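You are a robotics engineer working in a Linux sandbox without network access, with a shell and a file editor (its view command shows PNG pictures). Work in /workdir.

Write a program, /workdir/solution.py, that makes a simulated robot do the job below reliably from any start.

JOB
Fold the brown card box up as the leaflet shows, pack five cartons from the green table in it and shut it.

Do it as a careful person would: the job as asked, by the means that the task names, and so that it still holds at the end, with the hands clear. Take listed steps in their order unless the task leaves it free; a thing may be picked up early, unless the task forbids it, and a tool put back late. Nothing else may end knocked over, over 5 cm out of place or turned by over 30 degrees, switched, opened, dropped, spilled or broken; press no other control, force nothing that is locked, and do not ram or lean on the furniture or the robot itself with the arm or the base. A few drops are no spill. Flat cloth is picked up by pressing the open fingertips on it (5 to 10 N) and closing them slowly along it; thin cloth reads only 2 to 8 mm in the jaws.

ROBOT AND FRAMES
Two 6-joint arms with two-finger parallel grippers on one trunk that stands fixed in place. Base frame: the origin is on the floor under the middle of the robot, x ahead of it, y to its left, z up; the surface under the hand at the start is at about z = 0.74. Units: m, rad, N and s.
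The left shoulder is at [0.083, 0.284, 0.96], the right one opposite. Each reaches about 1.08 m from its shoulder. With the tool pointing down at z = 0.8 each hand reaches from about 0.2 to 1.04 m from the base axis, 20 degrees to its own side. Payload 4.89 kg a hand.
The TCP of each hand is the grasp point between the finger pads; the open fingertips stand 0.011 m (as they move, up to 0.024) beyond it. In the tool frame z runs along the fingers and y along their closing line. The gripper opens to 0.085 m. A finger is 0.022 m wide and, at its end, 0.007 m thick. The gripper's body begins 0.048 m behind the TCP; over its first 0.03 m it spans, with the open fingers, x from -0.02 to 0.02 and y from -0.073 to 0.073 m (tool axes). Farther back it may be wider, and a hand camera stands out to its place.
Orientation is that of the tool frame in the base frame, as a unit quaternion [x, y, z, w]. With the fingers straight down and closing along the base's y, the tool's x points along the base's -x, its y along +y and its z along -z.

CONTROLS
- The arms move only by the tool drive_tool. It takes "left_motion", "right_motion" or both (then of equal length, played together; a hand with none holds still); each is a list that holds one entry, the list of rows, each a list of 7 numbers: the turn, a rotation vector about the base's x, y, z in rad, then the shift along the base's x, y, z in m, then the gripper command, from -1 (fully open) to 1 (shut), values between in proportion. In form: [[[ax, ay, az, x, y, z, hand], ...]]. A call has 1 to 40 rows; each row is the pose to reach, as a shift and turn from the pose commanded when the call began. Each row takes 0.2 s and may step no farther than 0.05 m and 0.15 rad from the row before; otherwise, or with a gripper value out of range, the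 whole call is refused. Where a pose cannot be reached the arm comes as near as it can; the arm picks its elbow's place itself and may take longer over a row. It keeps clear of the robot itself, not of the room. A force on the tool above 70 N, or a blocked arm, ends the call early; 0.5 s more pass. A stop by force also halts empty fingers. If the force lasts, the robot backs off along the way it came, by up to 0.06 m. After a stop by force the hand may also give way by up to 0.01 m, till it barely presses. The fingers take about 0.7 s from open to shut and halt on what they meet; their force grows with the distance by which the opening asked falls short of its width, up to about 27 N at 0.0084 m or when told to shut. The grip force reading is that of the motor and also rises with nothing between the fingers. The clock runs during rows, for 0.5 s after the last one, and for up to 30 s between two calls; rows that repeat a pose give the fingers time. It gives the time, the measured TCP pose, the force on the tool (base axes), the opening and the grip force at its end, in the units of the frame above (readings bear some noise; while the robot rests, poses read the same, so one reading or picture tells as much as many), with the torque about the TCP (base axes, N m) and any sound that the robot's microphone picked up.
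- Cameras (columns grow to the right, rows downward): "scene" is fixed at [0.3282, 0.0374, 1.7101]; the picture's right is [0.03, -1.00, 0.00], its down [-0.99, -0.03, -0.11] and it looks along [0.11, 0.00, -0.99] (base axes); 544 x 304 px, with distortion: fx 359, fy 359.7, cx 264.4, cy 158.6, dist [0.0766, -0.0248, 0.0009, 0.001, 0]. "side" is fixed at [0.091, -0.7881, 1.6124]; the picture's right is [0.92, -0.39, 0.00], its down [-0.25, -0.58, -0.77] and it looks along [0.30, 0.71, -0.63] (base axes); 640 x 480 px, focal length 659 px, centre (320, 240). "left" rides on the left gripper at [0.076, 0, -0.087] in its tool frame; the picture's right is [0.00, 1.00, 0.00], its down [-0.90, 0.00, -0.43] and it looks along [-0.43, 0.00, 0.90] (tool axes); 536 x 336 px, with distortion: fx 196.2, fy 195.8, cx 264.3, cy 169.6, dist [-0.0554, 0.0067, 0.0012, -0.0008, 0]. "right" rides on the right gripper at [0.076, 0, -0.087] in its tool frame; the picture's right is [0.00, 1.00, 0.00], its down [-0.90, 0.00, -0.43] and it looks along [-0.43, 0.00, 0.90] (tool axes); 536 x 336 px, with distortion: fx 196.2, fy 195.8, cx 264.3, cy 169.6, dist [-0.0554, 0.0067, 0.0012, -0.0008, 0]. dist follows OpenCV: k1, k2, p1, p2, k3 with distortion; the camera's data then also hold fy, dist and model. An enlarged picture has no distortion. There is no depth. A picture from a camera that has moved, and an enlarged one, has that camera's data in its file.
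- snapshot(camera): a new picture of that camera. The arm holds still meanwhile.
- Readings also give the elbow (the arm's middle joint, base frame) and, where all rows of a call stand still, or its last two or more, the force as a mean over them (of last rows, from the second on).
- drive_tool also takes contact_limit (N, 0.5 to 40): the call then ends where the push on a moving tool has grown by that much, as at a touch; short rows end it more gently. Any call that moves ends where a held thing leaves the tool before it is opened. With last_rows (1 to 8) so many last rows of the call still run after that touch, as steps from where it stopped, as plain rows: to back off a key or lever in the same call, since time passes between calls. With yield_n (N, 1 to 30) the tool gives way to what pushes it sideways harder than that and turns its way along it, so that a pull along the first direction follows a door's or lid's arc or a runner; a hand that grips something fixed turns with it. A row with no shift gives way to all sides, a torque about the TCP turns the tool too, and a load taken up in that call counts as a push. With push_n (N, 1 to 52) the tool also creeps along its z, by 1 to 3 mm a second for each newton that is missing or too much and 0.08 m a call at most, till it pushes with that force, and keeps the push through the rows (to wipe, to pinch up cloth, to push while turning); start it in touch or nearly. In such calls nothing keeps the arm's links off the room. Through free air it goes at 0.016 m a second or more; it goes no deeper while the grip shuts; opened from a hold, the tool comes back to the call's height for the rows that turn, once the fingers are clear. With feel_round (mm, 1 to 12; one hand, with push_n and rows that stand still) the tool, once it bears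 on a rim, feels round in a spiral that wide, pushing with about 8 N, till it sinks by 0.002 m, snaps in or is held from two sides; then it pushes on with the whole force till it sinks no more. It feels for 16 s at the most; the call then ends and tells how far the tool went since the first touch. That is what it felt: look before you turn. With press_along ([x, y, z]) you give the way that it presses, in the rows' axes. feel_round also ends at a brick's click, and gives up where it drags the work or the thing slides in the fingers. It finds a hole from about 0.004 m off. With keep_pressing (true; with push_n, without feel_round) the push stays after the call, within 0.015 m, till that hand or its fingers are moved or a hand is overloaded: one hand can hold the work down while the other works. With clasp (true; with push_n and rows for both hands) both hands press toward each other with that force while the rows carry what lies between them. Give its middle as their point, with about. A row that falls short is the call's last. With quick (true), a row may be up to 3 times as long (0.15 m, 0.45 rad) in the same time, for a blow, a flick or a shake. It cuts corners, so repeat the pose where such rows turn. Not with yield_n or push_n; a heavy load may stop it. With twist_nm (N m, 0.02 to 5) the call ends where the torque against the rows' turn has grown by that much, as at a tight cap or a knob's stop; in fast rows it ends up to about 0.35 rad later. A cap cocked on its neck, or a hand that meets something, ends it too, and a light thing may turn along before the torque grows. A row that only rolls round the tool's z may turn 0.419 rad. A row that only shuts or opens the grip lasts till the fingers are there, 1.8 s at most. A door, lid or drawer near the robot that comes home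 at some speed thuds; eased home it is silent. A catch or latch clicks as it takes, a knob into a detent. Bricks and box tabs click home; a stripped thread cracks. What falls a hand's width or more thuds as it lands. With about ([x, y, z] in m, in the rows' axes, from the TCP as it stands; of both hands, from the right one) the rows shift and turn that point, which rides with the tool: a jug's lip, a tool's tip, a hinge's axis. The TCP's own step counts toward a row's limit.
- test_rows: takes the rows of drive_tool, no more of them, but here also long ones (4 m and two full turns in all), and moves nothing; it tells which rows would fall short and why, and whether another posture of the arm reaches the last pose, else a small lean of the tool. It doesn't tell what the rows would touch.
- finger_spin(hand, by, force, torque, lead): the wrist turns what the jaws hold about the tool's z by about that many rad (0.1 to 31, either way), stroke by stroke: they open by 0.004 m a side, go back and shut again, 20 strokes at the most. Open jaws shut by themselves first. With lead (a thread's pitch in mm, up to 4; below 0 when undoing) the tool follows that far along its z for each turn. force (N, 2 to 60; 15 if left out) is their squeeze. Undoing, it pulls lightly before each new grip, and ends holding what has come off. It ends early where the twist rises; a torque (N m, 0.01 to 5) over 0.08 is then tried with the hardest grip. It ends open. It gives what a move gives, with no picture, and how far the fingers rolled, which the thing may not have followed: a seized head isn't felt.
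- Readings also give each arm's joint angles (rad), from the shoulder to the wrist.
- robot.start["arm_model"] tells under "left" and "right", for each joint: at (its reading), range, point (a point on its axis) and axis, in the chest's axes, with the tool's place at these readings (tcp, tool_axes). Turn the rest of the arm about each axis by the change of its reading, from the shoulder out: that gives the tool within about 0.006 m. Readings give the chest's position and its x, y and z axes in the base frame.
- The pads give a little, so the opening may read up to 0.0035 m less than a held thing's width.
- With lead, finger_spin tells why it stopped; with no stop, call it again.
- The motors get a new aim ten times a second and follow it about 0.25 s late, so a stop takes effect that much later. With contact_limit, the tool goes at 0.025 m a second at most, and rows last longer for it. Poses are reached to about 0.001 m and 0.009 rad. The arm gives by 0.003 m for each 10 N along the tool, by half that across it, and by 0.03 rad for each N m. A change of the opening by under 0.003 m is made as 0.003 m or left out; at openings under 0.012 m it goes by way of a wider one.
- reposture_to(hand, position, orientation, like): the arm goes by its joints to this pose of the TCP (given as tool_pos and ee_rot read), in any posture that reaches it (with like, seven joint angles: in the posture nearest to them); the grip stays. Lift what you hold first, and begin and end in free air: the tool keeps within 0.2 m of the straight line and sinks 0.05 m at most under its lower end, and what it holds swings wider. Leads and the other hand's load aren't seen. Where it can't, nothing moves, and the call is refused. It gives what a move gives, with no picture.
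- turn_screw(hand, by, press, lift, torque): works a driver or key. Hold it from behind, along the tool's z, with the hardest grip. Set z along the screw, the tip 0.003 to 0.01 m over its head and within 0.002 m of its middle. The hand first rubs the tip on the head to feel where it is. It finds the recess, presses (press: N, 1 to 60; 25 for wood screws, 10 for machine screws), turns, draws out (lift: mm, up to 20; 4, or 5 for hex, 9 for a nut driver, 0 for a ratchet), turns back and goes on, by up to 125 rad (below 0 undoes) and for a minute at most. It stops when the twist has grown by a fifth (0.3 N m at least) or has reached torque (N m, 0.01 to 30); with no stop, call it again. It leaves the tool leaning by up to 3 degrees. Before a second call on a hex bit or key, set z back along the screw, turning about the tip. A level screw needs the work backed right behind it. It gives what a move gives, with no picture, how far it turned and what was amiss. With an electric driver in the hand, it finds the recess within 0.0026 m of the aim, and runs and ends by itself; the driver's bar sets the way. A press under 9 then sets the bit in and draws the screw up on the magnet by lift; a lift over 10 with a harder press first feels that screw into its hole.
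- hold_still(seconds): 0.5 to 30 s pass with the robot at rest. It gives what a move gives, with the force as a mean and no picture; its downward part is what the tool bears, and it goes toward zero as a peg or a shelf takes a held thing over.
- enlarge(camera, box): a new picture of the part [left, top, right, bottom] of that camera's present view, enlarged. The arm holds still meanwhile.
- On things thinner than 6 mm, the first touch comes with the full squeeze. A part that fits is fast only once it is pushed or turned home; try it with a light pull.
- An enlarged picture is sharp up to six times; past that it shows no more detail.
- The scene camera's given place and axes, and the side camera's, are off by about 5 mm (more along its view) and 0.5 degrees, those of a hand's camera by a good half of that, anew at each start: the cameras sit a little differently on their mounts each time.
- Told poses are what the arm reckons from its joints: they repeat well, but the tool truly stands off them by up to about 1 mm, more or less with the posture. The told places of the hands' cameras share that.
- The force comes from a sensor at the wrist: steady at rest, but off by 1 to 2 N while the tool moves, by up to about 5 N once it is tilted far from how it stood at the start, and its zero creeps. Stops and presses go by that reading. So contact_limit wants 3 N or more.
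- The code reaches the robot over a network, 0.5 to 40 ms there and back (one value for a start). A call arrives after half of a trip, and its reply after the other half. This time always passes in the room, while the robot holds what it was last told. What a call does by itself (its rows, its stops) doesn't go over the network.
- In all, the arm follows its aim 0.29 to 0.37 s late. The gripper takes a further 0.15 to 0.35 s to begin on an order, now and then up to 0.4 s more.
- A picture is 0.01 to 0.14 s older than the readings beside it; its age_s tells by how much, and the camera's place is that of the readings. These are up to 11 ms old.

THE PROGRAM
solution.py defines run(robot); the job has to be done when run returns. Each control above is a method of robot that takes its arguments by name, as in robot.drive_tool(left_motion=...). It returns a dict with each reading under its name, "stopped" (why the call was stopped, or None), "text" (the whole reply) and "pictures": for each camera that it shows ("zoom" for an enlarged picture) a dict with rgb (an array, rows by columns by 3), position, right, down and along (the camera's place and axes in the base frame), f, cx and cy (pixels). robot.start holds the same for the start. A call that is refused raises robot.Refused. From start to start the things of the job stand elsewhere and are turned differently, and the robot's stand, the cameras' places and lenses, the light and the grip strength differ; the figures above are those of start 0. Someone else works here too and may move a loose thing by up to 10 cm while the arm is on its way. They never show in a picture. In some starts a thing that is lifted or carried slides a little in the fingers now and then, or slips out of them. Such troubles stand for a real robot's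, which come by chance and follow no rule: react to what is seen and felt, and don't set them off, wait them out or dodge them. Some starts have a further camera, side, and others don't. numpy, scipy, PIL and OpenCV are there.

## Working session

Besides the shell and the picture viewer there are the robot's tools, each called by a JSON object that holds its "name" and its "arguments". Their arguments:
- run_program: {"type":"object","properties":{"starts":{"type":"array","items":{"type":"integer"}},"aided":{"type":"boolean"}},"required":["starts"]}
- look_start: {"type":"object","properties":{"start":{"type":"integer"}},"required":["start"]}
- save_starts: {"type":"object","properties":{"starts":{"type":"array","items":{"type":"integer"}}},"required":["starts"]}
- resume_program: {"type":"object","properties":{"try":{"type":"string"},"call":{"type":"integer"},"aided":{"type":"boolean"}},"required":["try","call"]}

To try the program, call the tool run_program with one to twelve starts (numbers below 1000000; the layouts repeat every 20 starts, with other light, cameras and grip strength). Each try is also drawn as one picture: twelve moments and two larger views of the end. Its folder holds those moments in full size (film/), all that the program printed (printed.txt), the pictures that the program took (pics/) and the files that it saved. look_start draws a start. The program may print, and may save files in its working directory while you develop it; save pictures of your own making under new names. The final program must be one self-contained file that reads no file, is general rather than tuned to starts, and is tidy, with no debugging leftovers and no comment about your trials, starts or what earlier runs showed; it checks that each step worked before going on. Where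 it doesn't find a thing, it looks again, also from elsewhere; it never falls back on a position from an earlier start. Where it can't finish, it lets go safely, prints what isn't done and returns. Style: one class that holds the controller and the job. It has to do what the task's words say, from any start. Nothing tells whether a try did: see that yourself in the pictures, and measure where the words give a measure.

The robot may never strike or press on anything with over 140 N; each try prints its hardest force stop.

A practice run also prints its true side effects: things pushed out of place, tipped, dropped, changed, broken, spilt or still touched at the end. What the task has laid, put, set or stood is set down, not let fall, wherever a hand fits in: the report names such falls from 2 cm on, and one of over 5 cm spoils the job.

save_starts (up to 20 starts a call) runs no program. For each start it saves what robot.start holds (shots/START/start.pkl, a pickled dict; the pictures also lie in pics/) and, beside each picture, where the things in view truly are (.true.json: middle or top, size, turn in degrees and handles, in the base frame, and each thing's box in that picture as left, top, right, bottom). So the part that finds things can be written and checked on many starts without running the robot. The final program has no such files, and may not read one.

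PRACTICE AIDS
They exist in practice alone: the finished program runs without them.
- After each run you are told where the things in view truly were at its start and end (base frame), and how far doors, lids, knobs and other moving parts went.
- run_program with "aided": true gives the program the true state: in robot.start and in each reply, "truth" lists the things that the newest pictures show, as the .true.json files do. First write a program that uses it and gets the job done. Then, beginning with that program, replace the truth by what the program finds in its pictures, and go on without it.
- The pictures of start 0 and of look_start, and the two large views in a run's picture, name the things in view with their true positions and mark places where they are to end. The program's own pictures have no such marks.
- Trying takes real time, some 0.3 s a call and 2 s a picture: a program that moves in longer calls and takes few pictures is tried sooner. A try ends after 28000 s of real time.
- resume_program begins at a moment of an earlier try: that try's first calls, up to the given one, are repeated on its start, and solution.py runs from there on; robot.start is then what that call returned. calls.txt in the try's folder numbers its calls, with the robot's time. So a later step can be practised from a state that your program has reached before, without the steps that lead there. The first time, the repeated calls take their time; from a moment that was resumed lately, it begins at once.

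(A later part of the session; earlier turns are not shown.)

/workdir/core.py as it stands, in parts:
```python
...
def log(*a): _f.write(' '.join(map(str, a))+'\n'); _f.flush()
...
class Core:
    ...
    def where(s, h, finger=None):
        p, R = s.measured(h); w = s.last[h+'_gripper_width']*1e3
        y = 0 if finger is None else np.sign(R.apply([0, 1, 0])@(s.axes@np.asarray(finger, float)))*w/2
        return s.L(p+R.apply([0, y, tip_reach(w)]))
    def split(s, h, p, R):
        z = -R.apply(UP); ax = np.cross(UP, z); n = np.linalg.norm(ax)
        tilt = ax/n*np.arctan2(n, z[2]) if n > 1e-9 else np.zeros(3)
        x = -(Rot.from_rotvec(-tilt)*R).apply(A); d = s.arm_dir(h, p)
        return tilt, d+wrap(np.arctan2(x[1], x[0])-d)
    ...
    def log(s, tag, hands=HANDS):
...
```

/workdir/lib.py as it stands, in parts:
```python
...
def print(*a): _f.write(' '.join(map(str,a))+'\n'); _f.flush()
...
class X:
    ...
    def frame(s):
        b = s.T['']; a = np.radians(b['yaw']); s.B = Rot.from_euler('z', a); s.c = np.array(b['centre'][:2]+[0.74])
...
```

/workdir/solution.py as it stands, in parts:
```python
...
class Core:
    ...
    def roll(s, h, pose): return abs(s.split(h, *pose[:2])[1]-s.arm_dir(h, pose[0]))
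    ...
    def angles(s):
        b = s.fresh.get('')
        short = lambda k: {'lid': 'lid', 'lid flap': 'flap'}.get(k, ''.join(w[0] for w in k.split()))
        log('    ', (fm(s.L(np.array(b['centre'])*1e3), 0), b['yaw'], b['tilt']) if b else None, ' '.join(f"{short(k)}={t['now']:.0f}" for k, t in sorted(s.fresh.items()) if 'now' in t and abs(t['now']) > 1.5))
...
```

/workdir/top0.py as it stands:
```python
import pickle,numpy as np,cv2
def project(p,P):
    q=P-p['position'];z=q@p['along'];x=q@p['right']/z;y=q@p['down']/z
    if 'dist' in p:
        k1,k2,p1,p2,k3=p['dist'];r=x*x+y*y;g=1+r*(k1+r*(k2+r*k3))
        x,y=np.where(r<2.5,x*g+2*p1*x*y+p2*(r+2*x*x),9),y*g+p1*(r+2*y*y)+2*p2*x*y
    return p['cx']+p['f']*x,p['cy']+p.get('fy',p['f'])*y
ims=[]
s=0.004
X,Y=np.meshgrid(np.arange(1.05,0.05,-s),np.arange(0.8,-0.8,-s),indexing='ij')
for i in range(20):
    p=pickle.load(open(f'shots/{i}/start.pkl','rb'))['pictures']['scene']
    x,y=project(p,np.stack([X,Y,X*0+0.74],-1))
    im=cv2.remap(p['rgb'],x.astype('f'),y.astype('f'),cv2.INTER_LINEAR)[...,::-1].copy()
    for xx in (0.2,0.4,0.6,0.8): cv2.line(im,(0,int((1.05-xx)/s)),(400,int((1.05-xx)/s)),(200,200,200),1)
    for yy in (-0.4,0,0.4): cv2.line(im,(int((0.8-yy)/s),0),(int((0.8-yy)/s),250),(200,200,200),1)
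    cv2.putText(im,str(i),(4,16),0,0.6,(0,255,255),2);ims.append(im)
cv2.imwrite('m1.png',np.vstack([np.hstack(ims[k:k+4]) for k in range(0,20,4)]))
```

View /workdir/m1.png

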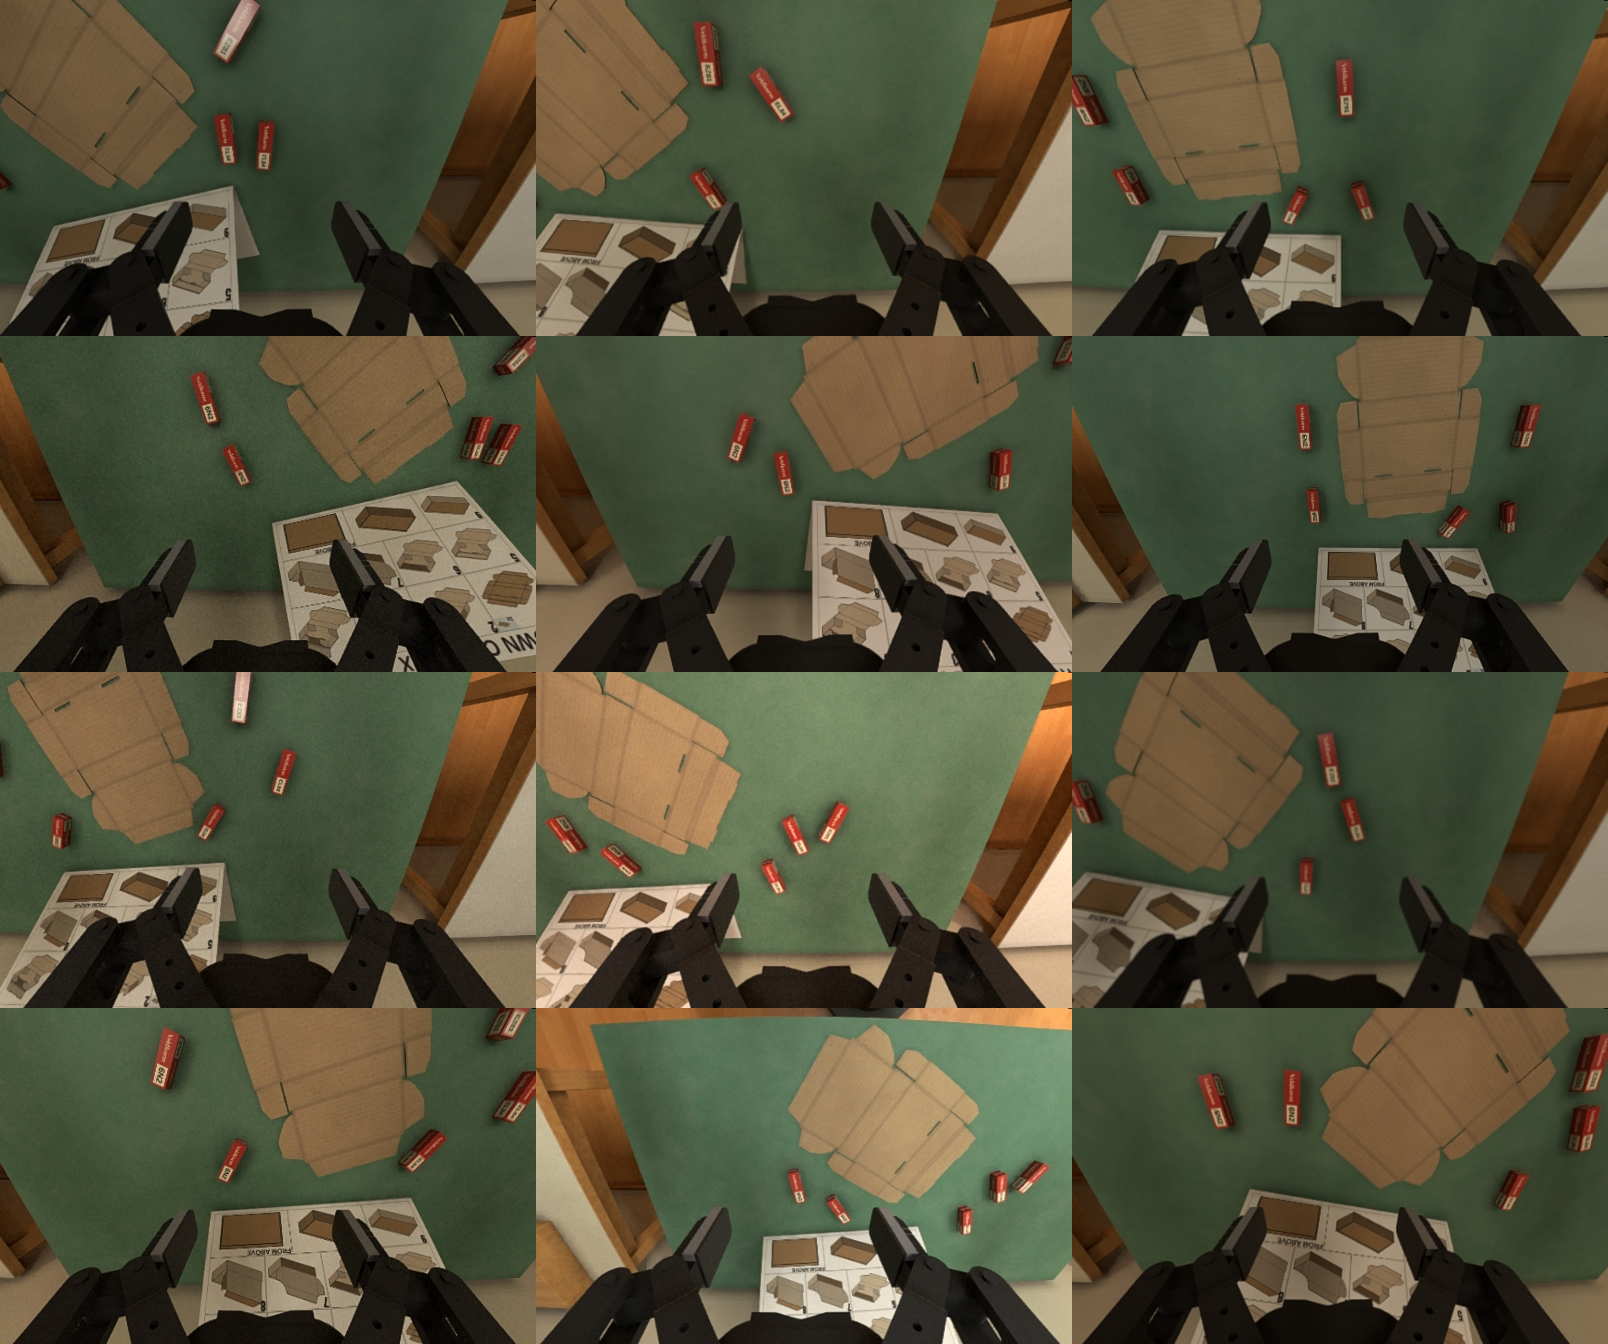

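```bash
cd /workdir && cat > col0.py <<'E'
import cv2,numpy as np,pickle,json,glob
def project(p,P):
    q=P-p['position'];z=q@p['along'];x=q@p['right']/z;y=q@p['down']/z
    if 'dist' in p:
        k1,k2,p1,p2,k3=p['dist'];r=x*x+y*y;g=1+r*(k1+r*(k2+r*k3))
        x,y=np.where(r<2.5,x*g+2*p1*x*y+p2*(r+2*x*x),9),y*g+p1*(r+2*y*y)+2*p2*x*y
    return p['cx']+p['f']*x,p['cy']+p.get('fy',p['f'])*y
for n in range(20):
    s=pickle.load(open(f'shots/{n}/start.pkl','rb'))
    T=[t for f in glob.glob(f'shots/{n}/pics/*.true.json') for t in (lambda d:d if isinstance(d,list) else d.get('things',d))(json.load(open(f)))]
    b=[t for t in T if t['name']=='brown card box'][0]; c=np.array(b['centre']); y=np.radians(b['yaw'])
    u=np.array([np.cos(y),np.sin(y),0]); v=np.array([-u[1],u[0],0])
    P=np.array([c+a*u+k*v for a in np.linspace(-.08,.08,12) for k in np.linspace(-.03,.18,12)])
    o=f'{n:2d}'
    for k in ('scene','left','right'):
        p=s['pictures'][k]; im=cv2.GaussianBlur(p['rgb'].astype('f'),(0,0),1)+1
        rg=np.log(im[...,0]/im[...,1]); bg=np.log(im[...,2]/im[...,1])
        x,yy=project(p,P); ok=(x>0)&(yy>0)&(x<im.shape[1]-1)&(yy<im.shape[0]-1); xi=x[ok].astype(int); yi=yy[ok].astype(int)
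        g=(rg<-0.08)&(bg<-0.08)
        raw=p['rgb'].astype('f')+1; nz=np.std((np.log(raw[...,0]/raw[...,1])-rg)[g])
        o+=f' | T rg {np.percentile(rg[g],5):.2f} {np.median(rg[g]):.2f} {np.percentile(rg[g],95):.2f} bg {np.median(bg[g]):.2f} G{np.median(im[...,1][g]):.0f} n{nz:.2f}'+(f' C {np.median(rg[yi,xi]):.2f} {np.median(bg[yi,xi]):.2f} G{np.median(im[yi,xi,1]):.0f}' if ok.any() else '')
    print(o)
E
python3 col0.py; python3 top0.py
```

```text
 0 | T rg -0.23 -0.21 -0.15 bg -0.38 G82 n0.01 C 0.26 -0.43 G105 | T rg -0.28 -0.25 -0.21 bg -0.35 G72 n0.01 C 0.24 -0.40 G87 | T rg -0.26 -0.22 -0.18 bg -0.38 G75 n0.02 C 0.25 -0.42 G99
 1 | T rg -0.25 -0.21 -0.16 bg -0.39 G71 n0.02 C 0.27 -0.43 G90 | T rg -0.23 -0.21 -0.17 bg -0.37 G84 n0.01 C 0.27 -0.42 G102 | T rg -0.22 -0.19 -0.15 bg -0.36 G79 n0.01 C 0.28 -0.40 G99
 2 | T rg -0.23 -0.21 -0.15 bg -0.39 G76 n0.01 C 0.26 -0.44 G97 | T rg -0.24 -0.21 -0.17 bg -0.39 G83 n0.02 C 0.26 -0.43 G102 | T rg -0.26 -0.23 -0.19 bg -0.37 G81 n0.02 C 0.23 -0.41 G105
 3 | T rg -0.25 -0.22 -0.15 bg -0.39 G77 n0.02 C 0.25 -0.42 G106 | T rg -0.25 -0.22 -0.18 bg -0.35 G79 n0.01 C 0.25 -0.38 G116 | T rg -0.31 -0.28 -0.22 bg -0.34 G78 n0.01 C 0.20 -0.38 G98
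 4 | T rg -0.19 -0.17 -0.12 bg -0.37 G97 n0.01 C 0.29 -0.42 G117 | T rg -0.26 -0.23 -0.19 bg -0.37 G80 n0.01 C 0.25 -0.42 G92 | T rg -0.24 -0.21 -0.17 bg -0.36 G87 n0.02 C 0.26 -0.41 G104
 5 | T rg -0.29 -0.26 -0.17 bg -0.31 G84 n0.01 C 0.20 -0.35 G105 | T rg -0.28 -0.25 -0.21 bg -0.35 G79 n0.01 C 0.21 -0.38 G103 | T rg -0.28 -0.25 -0.21 bg -0.34 G75 n0.02 C 0.22 -0.38 G95
 6 | T rg -0.23 -0.20 -0.16 bg -0.34 G90 n0.02 C 0.25 -0.38 G120 | T rg -0.25 -0.22 -0.18 bg -0.31 G108 n0.01 C 0.22 -0.36 G136 | T rg -0.24 -0.21 -0.17 bg -0.33 G92 n0.01 C 0.23 -0.37 G131
 7 | T rg -0.25 -0.22 -0.18 bg -0.37 G92 n0.01 C 0.25 -0.42 G113 | T rg -0.25 -0.22 -0.18 bg -0.35 G79 n0.02 C 0.25 -0.40 G95 | T rg -0.25 -0.22 -0.18 bg -0.34 G86 n0.01 C 0.25 -0.39 G108
 8 | T rg -0.21 -0.18 -0.14 bg -0.36 G88 n0.01 C 0.28 -0.40 G105 | T rg -0.30 -0.27 -0.22 bg -0.30 G86 n0.02 C 0.20 -0.34 G105 | T rg -0.31 -0.27 -0.22 bg -0.31 G74 n0.02 C 0.21 -0.35 G91
 9 | T rg -0.28 -0.25 -0.17 bg -0.36 G79 n0.02 C 0.22 -0.40 G100 | T rg -0.24 -0.21 -0.17 bg -0.36 G84 n0.02 C 0.25 -0.40 G107 | T rg -0.24 -0.20 -0.16 bg -0.38 G82 n0.01 C 0.26 -0.42 G106
10 | T rg -0.21 -0.19 -0.15 bg -0.40 G85 n0.01 C 0.28 -0.45 G104 | T rg -0.25 -0.22 -0.19 bg -0.37 G80 n0.01 C 0.25 -0.42 G96 | T rg -0.27 -0.24 -0.20 bg -0.34 G94 n0.01 C 0.22 -0.39 G109
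11 | T rg -0.22 -0.20 -0.15 bg -0.33 G108 n0.01 C 0.25 -0.38 G138 | T rg -0.23 -0.21 -0.17 bg -0.33 G103 n0.01 C 0.25 -0.39 G121 | T rg -0.21 -0.18 -0.13 bg -0.37 G79 n0.01 C 0.27 -0.40 G115
12 | T rg -0.26 -0.24 -0.18 bg -0.34 G84 n0.01 C 0.24 -0.38 G106 | T rg -0.23 -0.19 -0.15 bg -0.34 G73 n0.02 C 0.27 -0.38 G98 | T rg -0.28 -0.24 -0.19 bg -0.33 G73 n0.02 C 0.24 -0.38 G90
13 | T rg -0.22 -0.20 -0.15 bg -0.32 G115 n0.01 C 0.25 -0.37 G131 | T rg -0.19 -0.16 -0.13 bg -0.34 G127 n0.01 C 0.29 -0.39 G132 | T rg -0.29 -0.26 -0.21 bg -0.29 G117 n0.01 C 0.19 -0.33 G146
14 | T rg -0.15 -0.13 -0.10 bg -0.42 G77 n0.01 C 0.34 -0.46 G95 | T rg -0.26 -0.23 -0.19 bg -0.37 G68 n0.01 C 0.26 -0.42 G80 | T rg -0.25 -0.21 -0.17 bg -0.35 G84 n0.01 C 0.25 -0.40 G107
15 | T rg -0.18 -0.16 -0.12 bg -0.37 G96 n0.01 C 0.30 -0.42 G117 | T rg -0.22 -0.19 -0.16 bg -0.36 G80 n0.01 C 0.28 -0.40 G100 | T rg -0.23 -0.20 -0.16 bg -0.34 G81 n0.02 C 0.26 -0.39 G107
16 | T rg -0.25 -0.22 -0.17 bg -0.38 G88 n0.01 C 0.26 -0.43 G101 | T rg -0.25 -0.22 -0.18 bg -0.35 G83 n0.02 C 0.26 -0.41 G94 | T rg -0.24 -0.22 -0.18 bg -0.35 G84 n0.01 C 0.26 -0.41 G95
17 | T rg -0.23 -0.20 -0.16 bg -0.39 G86 n0.01 C 0.26 -0.43 G106 | T rg -0.29 -0.26 -0.22 bg -0.37 G88 n0.01 C 0.21 -0.42 G104 | T rg -0.24 -0.21 -0.17 bg -0.38 G87 n0.01 C 0.25 -0.41 G117
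18 | T rg -0.23 -0.21 -0.17 bg -0.36 G101 n0.01 C 0.26 -0.41 G114 | T rg -0.28 -0.25 -0.21 bg -0.33 G91 n0.02 C 0.22 -0.38 G108 | T rg -0.24 -0.22 -0.18 bg -0.35 G118 n0.01 C 0.24 -0.40 G132
19 | T rg -0.24 -0.21 -0.15 bg -0.39 G79 n0.01 C 0.27 -0.43 G98 | T rg -0.25 -0.22 -0.18 bg -0.37 G71 n0.01 C 0.26 -0.41 G87 | T rg -0.21 -0.18 -0.14 bg -0.40 G74 n0.01 C 0.29 -0.44 G94
```

View /workdir/m1.png

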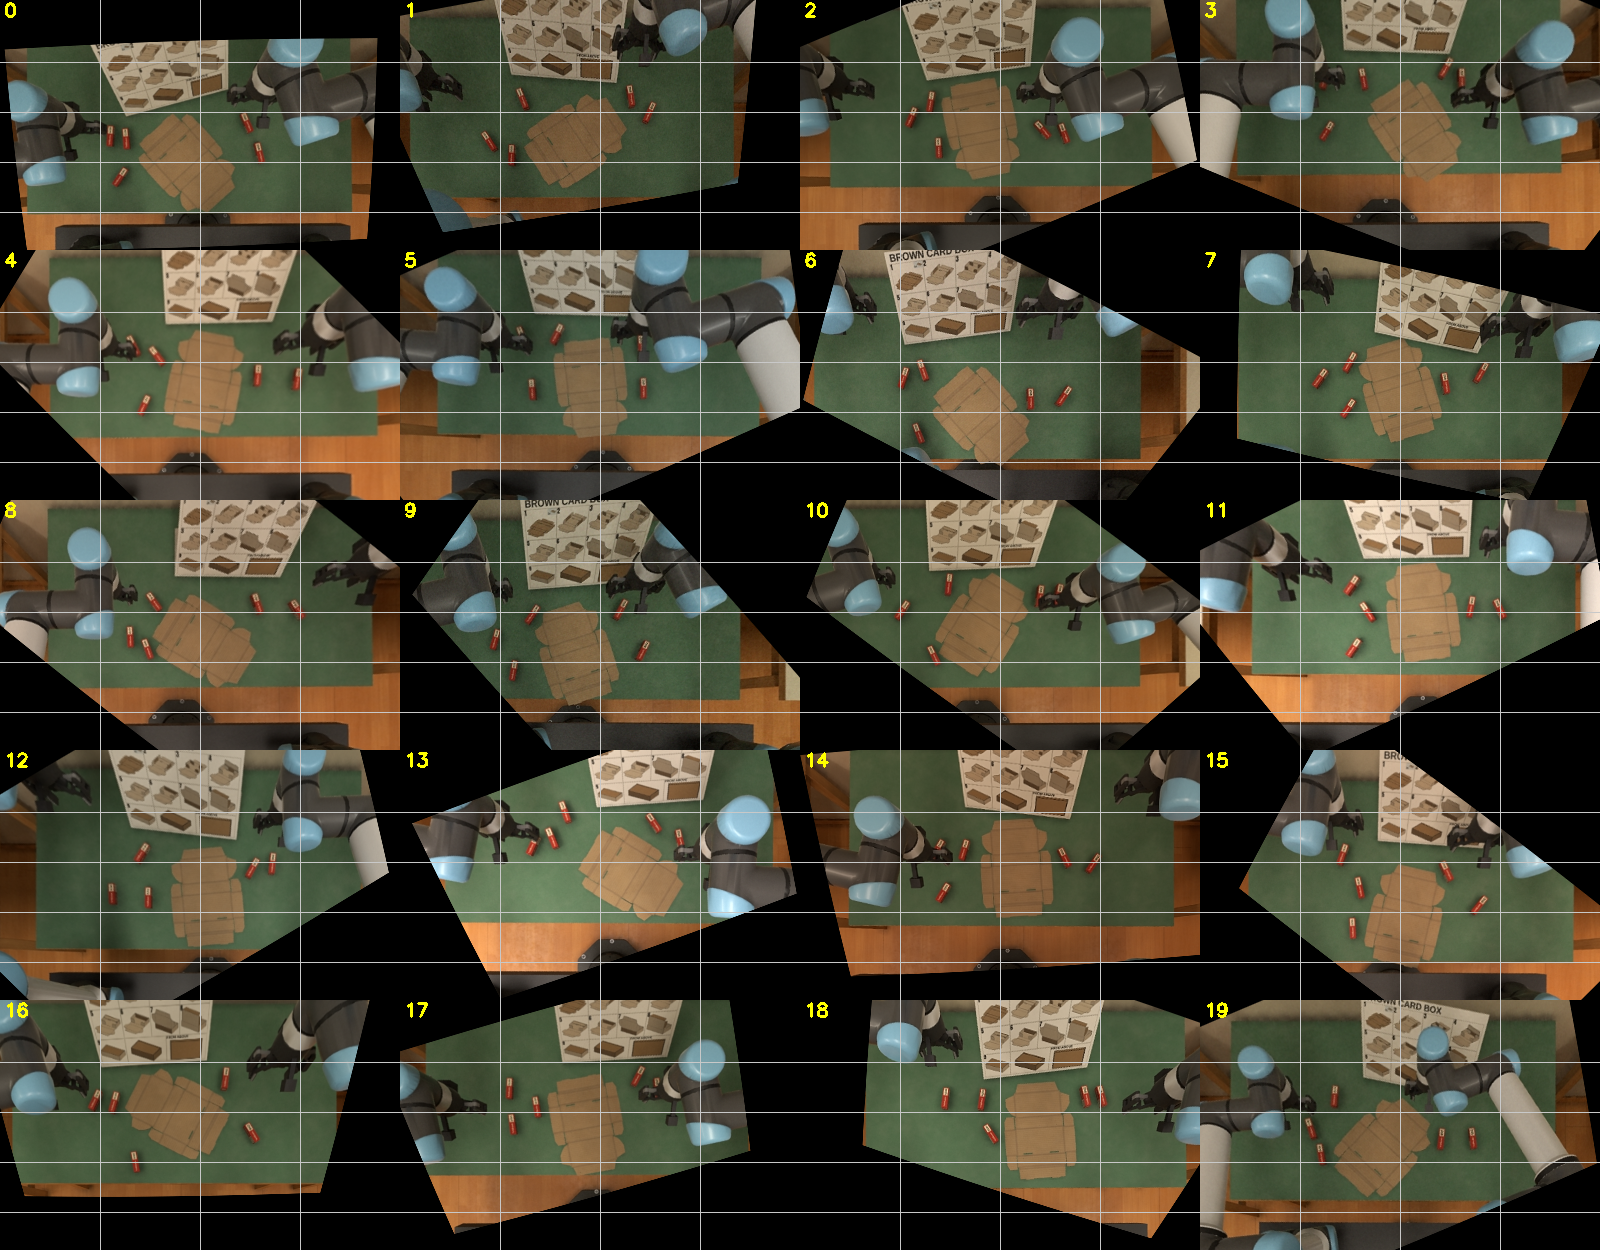

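```bash
cd /workdir
mkdir -p parts && cat > parts/p0_head.py <<'E'
"""Fold a flat card box, pack five cartons in it and shut it.

Lengths are in mm and fold angles in degrees. The box frame (a, v, z) has its origin on the table under the
middle of the box's floor; a runs along the box and v toward its lid.
"""
import re

import cv2
import numpy as np
from scipy.optimize import least_squares
from scipy.spatial.transform import Rotation

HANDS = ('left', 'right')
A, V, UP = np.eye(3)
TOOL_DOWN = Rotation.from_quat([0, 1, 0, 0])
CARD = 2.8
MID = CARD / 2
CARTON = np.array([80., 23., 23.])
# Outline of the shut fingers' end: (half width across the pads, half thickness, height over the tip).
FINGER_END = np.array([(6.5, 5.8, 0), (9.7, 5.8, 1.3), (11, 5.8, 4.5), (7, 10.8, 6.5), (7, 12.8, 11.5)])


def sind(angle):
    return np.sin(np.radians(angle))


def cosd(angle):
    return np.cos(np.radians(angle))


def wrap(angle, period=2 * np.pi):
    return (angle + period / 2) % period - period / 2


def unit(vector):
    return vector / np.linalg.norm(vector)


def yawed(angle):
    return Rotation.from_euler('z', angle)


def other(hand):
    return HANDS[hand == 'left']


def tip_reach(opening):
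    """How far the fingertips stand beyond the TCP at this jaw opening."""
    return np.sqrt(57.2 ** 2 - (opening / 2 - 6) ** 2) - 33


def blank_panels():
    """Name: (parent, direction away from the parent, place of the crease, convex outlines in the flat blank)."""
    def both(*points):
        return [*points, *[(-a, v) for a, v in points[::-1]]]

    tabs = [[(k * 36, -148), (k * 71, -148), (k * 69, -151.6), (k * 38, -151.6)] for k in (1, -1)]
    panels = {
        'floor': (None, V, 0, [both((96.5, -54.6), (96.5, 54.5))]),
        'front': ('floor', -V, 54.6, [both((98, -100), (98, -54.6))]),
        'top': ('front', -V, 100, [both((94, -106.4), (94, -100))]),
        'inner': ('top', -V, 106.4, [both((91, -148.6), (91, -106.4)), *tabs]),
        'back': ('floor', V, 54.5, [both((96.5, 54.5), (96.5, 99.6))]),
        'lid': ('back', V, 99.6, [both((92.5, 99.6), (92.5, 198.5))]),
        'flap': ('lid', V, 198.5, [both((87, 198.5), (75.5, 236))]),
    }
    wing = [(92.2, 192.5), (129, 178), (129, 147.5), (122, 133), (114, 121), (107, 113), (100, 108), (92.2, 106.5)]
    for k in (1, -1):
        side = [(96.5, -51.5), (141.5, -51.5), (141.5, 51.5), (96.5, 51.5)]
        panels['side', k] = ('floor', k * A, 96.5, [[(k * a, v) for a, v in side]])
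        panels['wing', k] = ('lid', k * A, 92.2, [[(k * a, v) for a, v in wing]])
        for j, end in ((-1, 109), (1, 104.5)):
            ear = [(100, 51.1), (139.7, 51.1), (139.7, end - 20), (130, end), (100, end)]
            panels['ear', k, j] = (('side', k), j * V, 51.1, [[(k * a, j * v) for a, v in ear]])
    return panels


def prism(outline, height):
    return np.array([(a, v, z) for z in (0, height) for a, v in outline], float)


PANELS = blank_panels()
PLATES = [(name, prism(outline, CARD)) for name, panel in PANELS.items() for outline in panel[3]]
CARTON_SOLID = prism(np.array([(1, 1), (-1, 1), (-1, -1), (1, -1)]) * CARTON[:2] / 2, CARTON[2])


class Failed(Exception):
    """A step did not go as planned."""


class BoxPacker:
    """The controller, the vision and the job. A pose is (TCP position, rotation, jaw opening)."""

E
cat > parts/p2_vision.py <<'E'
    # ------------------------------------------------------------------ pictures

    def view(self, camera, picture=None):
        """A picture with its camera's data, its colours balanced so that the table is grey."""
        picture = picture or self.robot.snapshot(camera=camera)['pictures'][camera]
        rgb = picture['rgb'].astype(np.float32) + 1
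        soft = cv2.GaussianBlur(rgb, (0, 0), 1)
        ratios = soft / soft[..., 1:2]
        green = (ratios[..., 0] < 0.94) & (ratios[..., 2] < 0.88)
        if green.mean() > 0.03:
            self.cast[camera] = np.median(ratios[green], axis=0)
        return dict(picture, camera=camera, rgb=rgb / self.cast[camera], position=np.array(picture['position']) * 1e3,
                    axes=np.array([picture['right'], picture['down'], picture['along']]).T)

    @staticmethod
    def colours(rgb):
        """Masks of table green, card brown and carton red among balanced colours."""
        red, blue = np.log(rgb[..., 0] / rgb[..., 1]), np.log(rgb[..., 2] / rgb[..., 1])
        lit = rgb[..., 0] > 14
        return (lit & (abs(red) < 0.17) & (abs(blue) < 0.16),
                lit & (abs(red - 0.5) < 0.19) & (abs(blue + 0.09) < 0.15),
                lit & (red > 0.62) & (blue > 0.03))

    def eye(self, view):
        """The camera's place and axes, with the correction found for its mount."""
        mount = self.mount[view['camera']]
        return (view['position'] + view['axes'] @ mount[:3],
                view['axes'] @ Rotation.from_rotvec(mount[3:]).as_matrix())

    def project(self, view, points):
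        position, axes = self.eye(view)
        q = (points - position) @ axes
        x, y = np.moveaxis(q[..., :2] / np.maximum(q[..., 2:], 5), -1, 0)
        k1, k2, p1, p2, k3 = view.get('dist', np.zeros(5))
        r = np.minimum(x * x + y * y, 3.5)
        gain = 1 + r * (k1 + r * (k2 + r * k3))
        x, y = x * gain + 2 * p1 * x * y + p2 * (r + 2 * x * x), y * gain + p1 * (r + 2 * y * y) + 2 * p2 * x * y
        return np.stack([view['cx'] + view['f'] * x, view['cy'] + view.get('fy', view['f']) * y], -1)

    @staticmethod
    def sample(view, pixels):
        """The colours at an array of pixel places; black outside the picture."""
        return cv2.remap(view['rgb'], pixels.astype(np.float32), None, cv2.INTER_LINEAR, borderValue=(1, 1, 1))

    def plan_view(self, view, middle, half, cell, height=0.):
        """The picture laid onto a level grid: the grid's points and their colours."""
        x, y = (np.arange(-h, h + cell / 2, cell) + m for m, h in zip(middle, half))
        grid = np.stack(np.meshgrid(x, y, [self.table + height], indexing='ij'), -1)[:, :, 0]
        return grid, self.sample(view, self.project(view, grid))

    def shadow(self, view, solids, grid, height=0.):
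        """The cells of a level grid that convex solids cover as the camera sees them."""
        position = self.eye(view)[0]
        cell = grid[1, 0, 0] - grid[0, 0, 0]
        mask = np.zeros(grid.shape[:2], np.uint8)
        for solid in solids:
            rays = solid - position
            feet = position + rays * (self.table + height - position[2]) / np.minimum(rays[:, 2:], -5)
            corners = (feet - grid[0, 0])[:, 1::-1] / cell
            cv2.fillConvexPoly(mask, cv2.convexHull(np.round(corners * 16).astype(np.int32)), 1, shift=4)
        return mask

    # ------------------------------------------------------------------ models and their fit

    def placed(self, points, place):
        """Points of a thing that lies at place (x, y, yaw) on the table, in the base frame."""
        c, s = np.cos(place[2]), np.sin(place[2])
        return points @ np.array([[c, s, 0], [-s, c, 0], [0, 0, 1]]) + [place[0], place[1], self.table]

    @staticmethod
    def box_plates(fold):
        """The corners of each plate of the box, in the box frame, at these fold angles."""
        maps = {None: (np.eye(3), np.zeros(3))}
        for name, (parent, out, distance, _) in PANELS.items():
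            angle, crease = fold.get(name, 0), out * distance + UP * MID
            turn = (np.eye(3) + (cosd(angle) - 1) * (np.outer(out, out) + np.outer(UP, UP))
                    + sind(angle) * (np.outer(UP, out) - np.outer(out, UP)))
            matrix, shift = maps[parent]
            maps[name] = matrix @ turn, matrix @ (crease - turn @ crease) + shift
        return [corners @ maps[name][0].T + maps[name][1] for name, corners in PLATES]

    def outline(self, view, solids, usable, place, spacing):
        """Points on the outline of a thing as the camera sees it, and the outline's normals in the picture."""
        position, axes = self.eye(view)
        hulls, points, ahead, outside = [], [], [], []
        for solid, use in zip(solids, usable):
            q = (self.placed(solid, place) - position) @ axes
            if q[:, 2].min() < 10:
                continue
            flat = q[:, :2] / q[:, 2:]
            order = cv2.convexHull(flat.astype(np.float32), returnPoints=False)[:, 0]
            sides = np.roll(flat[order], -1, 0) - flat[order]
            normals = sides[:, ::-1] * [1, -1] / np.maximum(np.linalg.norm(sides, axis=1), 1e-9)[:, None]
            hulls.append((normals, (normals * flat[order]).sum(1)))
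            for first, second, normal in zip(order, np.roll(order, -1), normals):
                length = np.linalg.norm(solid[second] - solid[first])
                for t in np.arange(3, length - 2.5, spacing) / length if use else ():
                    seen = q[first] + (q[second] - q[first]) * t
                    points.append(solid[first] + (solid[second] - solid[first]) * t)
                    ahead.append(points[-1] + (solid[second] - solid[first]) / length)
                    outside.append(seen[:2] / seen[2] + np.outer([2.5, 6], normal) / seen[2])
        if not points:
            return np.zeros((0, 3)), np.zeros((0, 2))
        covered = np.any([(np.array(outside) @ normals.T < offsets).all(2).any(1) for normals, offsets in hulls], 0)
        points, ahead = np.array(points)[~covered], np.array(ahead)[~covered]
        along = self.project(view, self.placed(ahead, place)) - self.project(view, self.placed(points, place))
        return points, along[:, ::-1] * [1, -1] / np.maximum(np.linalg.norm(along, axis=1), 1e-9)[:, None]

    def card_edges(self, view, pixels, normals, reach):
        """Along each normal, where brown gives way to green, and whether such a place was found."""
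        steps = np.arange(-reach - 3, reach + 3.1, 0.5)
        rgb = self.sample(view, pixels[:, None] + steps[:, None] * normals[:, None])
        green, brown, _ = self.colours(rgb)
        level = rgb[..., 0] - rgb[..., 1]
        fall = (level[:, 4:-8] + level[:, 5:-7] - level[:, 7:-5] - level[:, 8:-4])
        best = np.where(brown[:, :-12] & green[:, 12:], fall, 0)[:, 1:-1].argmax(1) + 1
        before, peak, after = (fall[np.arange(len(best)), best + i] for i in (-1, 0, 1))
        found = (brown[:, :-12] & green[:, 12:])[np.arange(len(best)), best] & (peak > np.maximum(before, after))
        offsets = steps[best + 6] + 0.25 * (after - before) / np.maximum(2 * peak - before - after, 1e-3)
        return pixels + normals * offsets[:, None], found, green[:, 6:-6].any(1) | brown[:, 6:-6].any(1)

    def fit_box(self, views, place, calibrate=(), reaches=(12, 6, 3)):
        """Fit the box's place, and the mounts of the cameras to calibrate, to its outline in the pictures.

        Gives the place and the share of the outline in sight that lies where the model has it.
        """
        solids = self.box_plates(self.fold)
        usable = [name not in self.springy for name, _ in PLATES]
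        scales = np.array([1, 1, 0.005] + [3, 3, 3, 0.005, 0.005, 0.005] * len(calibrate))
        x = np.concatenate([place, *[self.mount[camera] for camera in calibrate]])

        def misses(x):
            self.mount.update(zip(calibrate, x[3:].reshape(-1, 6)))
            return np.concatenate([((self.project(view, self.placed(points, x)) - edges) * normals).sum(1)
                                   for view, points, edges, normals in marks] + [0.5 * x[3:] / scales[3:]])

        for reach in reaches:
            marks, in_sight = [], 0
            for view in views:
                points, normals = self.outline(view, solids, usable, x, 4)
                if len(points):
                    edges, found, seen = self.card_edges(view, self.project(view, self.placed(points, x)), normals, reach)
                    marks.append((view, points[found], edges[found], normals[found]))
                    in_sight += seen.sum()
            if sum(len(mark[1]) for mark in marks) < 25:
                return place, 0.
            x = least_squares(misses, x, x_scale=scales, loss='soft_l1', f_scale=0.5, max_nfev=25).x
        return x[:3], (abs(misses(x)) < 1.5).sum() / in_sight

    def search_box(self, view):
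        """The place at which the box's outline best matches the brown in a picture."""
        grid, rgb = self.plan_view(view, (520, 0), (560, 640), 4)
        green, brown, _ = (mask.astype(np.float32) for mask in self.colours(rgb))
        solids = self.box_plates(self.fold)
        best = self.place
        for _ in range(1 + bool(self.fold)):
            patch, scores = self.plan_view(view, best[:2], (280, 280), 4)[0], []
            for yaw in np.radians(np.arange(0, 360, 4)):
                inside = self.shadow(view, [self.placed(solid, (*best[:2], yaw)) for solid in solids], patch)
                ring = cv2.dilate(inside, np.ones((11, 11), np.uint8)) - inside
                score = (cv2.matchTemplate(brown - green, np.float32(inside / inside.sum()), cv2.TM_CCORR)
                         + cv2.matchTemplate(green - brown, np.float32(ring / ring.sum()), cv2.TM_CCORR))
                row, column = np.unravel_index(score.argmax(), score.shape)
                scores.append((score.max(), *grid[row + 70, column + 70, :2], yaw))
            best = np.array(max(scores)[1:])
        return best

E
cat > vt1.py <<'E'
import pickle,json,glob,time,sys
exec(open('parts/p0_head.py').read()+open('parts/p2_vision.py').read())
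def truth(n):
    return [t for f in glob.glob(f'shots/{n}/pics/*.true.json') for t in (lambda d:d if isinstance(d,list) else d.get('things',d))(json.load(open(f)))]
def mk():
    s=BoxPacker(); s.table=739.7; s.cast={c:np.array([.8,1,.7],'f') for c in ('scene','left','right','side')}; s.mount={c:np.zeros(6) for c in s.cast}; s.fold={}; s.springy=set(); s.place=np.array([500.,0,0]); return s
if __name__=='__main__':
  for n in range(20):
    st=pickle.load(open(f'shots/{n}/start.pkl','rb')); s=mk()
    b=[t for t in truth(n) if t['name']=='brown card box'][0]; T=np.r_[np.array(b['centre'][:2])*1e3,np.radians(b['yaw'])]
    o=f'{n:2d}'
    for c in ('scene','left','right'):
        t0=time.time(); v=s.view(c,st['pictures'][c]); p=s.search_box(v); t1=time.time(); q,sh=s.fit_box([v],p)
        e=lambda p:f'{p[0]-T[0]:5.1f} {p[1]-T[1]:5.1f} {np.degrees(wrap(p[2]-T[2])):6.1f}'
        o+=f' | {e(p)} > {e(q)} {sh:.2f}'
    print(o,f'{t1-t0:.1f} {time.time()-t1:.1f}')
E
python3 vt1.py
```

```text
 0 |  -5.0  -5.0    0.0 >  -6.4  -3.5    0.3 0.94 |  -1.0  -5.0    0.0 >  -3.0  -5.2   -0.2 0.66 |   3.0  -1.0    0.0 >   2.4  -0.2    0.1 0.92 0.2 0.1
 1 |   7.0  11.0   -1.0 >   7.0  11.9    0.4 0.96 |   7.0   7.0   -1.0 >   3.6   3.2    0.2 0.94 |  -1.0  -1.0   -1.0 >  -3.2  -2.6    0.3 0.95 0.2 0.1
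 2 |   0.0  -7.0   -1.0 >  -1.9  -7.7    0.2 0.95 |   0.0  -3.0   -1.0 >  -1.0  -2.4    0.1 0.93 |   4.0  -3.0   -1.0 >   3.9  -3.0   -0.1 0.92 0.2 0.1
 3 |  -1.0   7.0    1.0 >   0.4   5.5    0.6 0.80 |  -1.0  -1.0    1.0 >  -1.8  -1.2    0.2 0.96 |  -1.0  -5.0    1.0 >  -0.9  -3.9   -0.1 0.82 0.2 0.1
 4 |   0.0  -2.0    1.0 >  -1.2   0.3    0.0 0.94 |   0.0  -6.0    1.0 >   1.8  -4.3   -0.3 0.71 |   0.0  -6.0    1.0 >  -2.2  -4.1   -0.1 0.92 0.2 0.1
 5 |   7.0   6.0   -1.0 >   5.1   5.5   -0.7 0.81 |   3.0   2.0   -1.0 >   1.1   0.3   -0.2 0.97 |   3.0  -6.0   -1.0 >   3.1  -4.1   -0.1 0.93 0.2 0.1
 6 |  14.0  -7.0    0.0 >  13.0  -5.7   -0.1 0.82 |  -2.0  13.0  -88.0 >  -3.0   9.2  -87.8 0.54 |   2.0  -3.0    0.0 >   2.6  -2.1   -0.1 0.94 0.2 0.1
 7 |   8.0  -3.0    1.0 >  10.3  -1.2   -0.5 0.93 |   0.0  -3.0    1.0 >   1.2  -2.0   -0.6 0.91 |   0.0  -7.0    1.0 >   0.7  -5.8   -0.6 0.91 0.2 0.1
 8 |  -3.0   6.0    0.0 >  -2.9   8.8    0.8 0.91 |  -3.0  -6.0    0.0 >  -2.8  -4.3    0.4 0.96 |   1.0   2.0    0.0 >  -1.0   0.6    0.6 0.94 0.2 0.1
 9 |  -3.0 -11.0    0.0 >  -1.5  -9.2   -0.1 0.80 |  -3.0   9.0    0.0 >  -5.0  11.1   -1.4 0.59 |   1.0   1.0    0.0 >   0.1   1.2    0.0 0.97 0.2 0.1
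10 |  -3.0  -6.0    2.0 >  -3.5  -5.8    0.7 0.96 |   1.0 -10.0    2.0 >   0.2  -9.1    0.3 0.83 |  -3.0   2.0    2.0 >  -3.1   3.7    0.5 0.56 0.2 0.1
11 |  -5.0  -2.0   -1.0 >  -3.9  -2.2    0.0 0.95 |  -1.0   2.0   -1.0 >   0.6   0.7    0.7 0.94 |   3.0   6.0   -1.0 >   1.3   4.6    0.2 0.93 0.2 0.1
12 |   1.0   8.0    1.0 >  -1.2   7.0    0.0 0.93 |   1.0   0.0    1.0 >   0.8   0.2    0.6 0.97 |   1.0   0.0    1.0 >   0.9   1.6   -0.1 0.94 0.2 0.1
13 |   8.0  13.0   -1.0 >   5.2  12.2   -0.1 0.94 |   4.0   5.0   -1.0 >   2.6   5.3    0.4 0.83 |  -4.0   1.0   -1.0 >  -5.6   1.2    0.1 0.94 0.2 0.1
14 |  -9.0   7.0   -2.0 >  -8.6   5.2   -0.4 0.95 |  -5.0  -5.0   -2.0 >  -8.8  -5.4   -0.5 0.71 |  -1.0   3.0   -2.0 >  -1.5   1.2   -0.2 0.97 0.2 0.1
15 |   1.0   6.0   -1.0 >  -0.4   6.1   -0.0 0.79 |   1.0   6.0   -1.0 >   0.0   1.2    0.3 0.96 |   1.0   2.0   -1.0 >  -0.7  -0.4    0.4 0.90 0.2 0.1
16 |  13.0   1.0   -1.0 >  13.8   2.3    0.2 0.97 |   1.0  -7.0   -1.0 >  -1.0  -5.4    0.3 0.56 |   1.0  -7.0   -1.0 >   1.8  -5.8    0.1 0.96 0.2 0.1
17 |  -3.0   3.0    0.0 >  -5.0   2.6    0.3 0.89 |   5.0  -5.0    0.0 >   2.6  -4.7    0.2 0.93 |  -3.0  -5.0    0.0 >  -2.6  -3.3   -0.2 0.82 0.2 0.1
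18 |  -8.0  -2.0    2.0 >  -8.8  -1.3    0.1 0.97 |   0.0   2.0   -2.0 >  -1.6  -1.6   -0.3 0.97 |  -8.0  -2.0    2.0 >  -5.9  -0.1    0.4 0.93 0.2 0.1
19 |  -7.0 -16.0    0.0 >  -5.4 -14.9   -0.6 0.94 |   5.0   0.0    0.0 >   2.8   0.6   -0.7 0.96 |   1.0  -8.0    0.0 >  -1.2  -5.5   -0.4 0.87 0.2 0.1
```

```bash
cd /workdir && cat > vt2.py <<'E'
exec(open('vt1.py').read().split("if __name__")[0])
ims=[]
for n,c in ((0,'left'),(9,'left'),(13,'right'),(5,'scene'),(6,'scene'),(19,'left')):
    st=pickle.load(open(f'shots/{n}/start.pkl','rb')); s=mk(); v=s.view(c,st['pictures'][c])
    rgb=v['rgb']; red=np.log(rgb[...,0]/rgb[...,1]); blue=np.log(rgb[...,2]/rgb[...,1])
    g,b,r=s.colours(rgb)
    m=np.zeros(rgb.shape,np.uint8); m[g]=(0,120,0); m[b]=(60,130,200); m[r]=(0,0,255)
    row=np.hstack([st['pictures'][c]['rgb'][...,::-1],m,cv2.applyColorMap(np.uint8(np.clip((blue+.5)*255,0,255)),cv2.COLORMAP_JET)])
    ims.append(cv2.resize(row,(1608,320)))
    for t in truth(n):
        if t['name']=='carton' and c!='scene':
            P=s.placed(np.array([[x,0,23] for x in (-30,-18,-6,16,34)],float),(*np.array(t['centre'][:2])*1e3,np.radians(t['yaw'])))
            q=s.sample(v,s.project(v,P)[None])[0]
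            if q.min()>1: print(n,' '.join(f'({np.log(a[0]/a[1]):.2f} {np.log(a[2]/a[1]):.2f} {a[1]:.0f})' for a in q))
cv2.imwrite('m1.png',np.vstack(ims[:5]))
E
python3 vt2.py | sort -u
```

```text
0 (0.48 0.27 137) (0.44 0.27 149) (0.44 0.27 150) (0.34 0.18 168) (0.48 0.16 128)
0 (1.26 -0.05 41) (1.31 -0.06 38) (1.29 -0.08 39) (0.36 0.07 119) (0.54 0.07 93)
0 (1.29 -0.04 42) (1.37 -0.10 37) (1.40 -0.07 36) (0.36 0.06 121) (0.56 0.12 99)
13 (0.77 0.09 126) (0.82 0.09 114) (0.81 0.09 121) (0.35 0.03 131) (0.48 0.00 111)
13 (0.81 0.10 137) (0.77 0.09 142) (0.81 0.11 136) (0.34 0.06 187) (0.39 0.02 137)
13 (0.83 0.09 128) (0.83 0.10 127) (0.79 0.11 138) (0.36 0.07 193) (0.57 0.05 135)
13 (0.83 0.09 134) (0.82 0.07 134) (0.85 0.09 130) (0.34 0.07 193) (0.42 0.03 140)
13 (0.93 0.05 100) (0.87 0.07 109) (0.86 0.08 112) (0.35 0.07 159) (0.44 0.05 129)
19 (0.72 0.19 87) (0.78 0.10 73) (0.94 0.10 60) (0.38 0.05 98) (0.35 0.05 103)
19 (1.07 0.05 54) (0.92 0.07 65) (0.99 0.05 58) (0.45 0.08 104) (0.40 0.07 106)
19 (1.11 0.06 50) (1.00 -0.02 54) (1.19 -0.04 43) (0.39 0.05 104) (0.37 0.05 105)
9 (0.67 -0.07 64) (0.68 -0.05 62) (0.63 -0.05 61) (0.48 -0.03 67) (0.05 -0.01 77)
9 (0.74 0.13 108) (0.72 0.11 108) (0.64 0.16 130) (0.31 0.13 158) (0.39 0.08 129)
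9 (0.90 0.08 76) (0.83 0.09 86) (0.81 0.13 90) (0.34 0.03 118) (0.55 -0.03 65)
```

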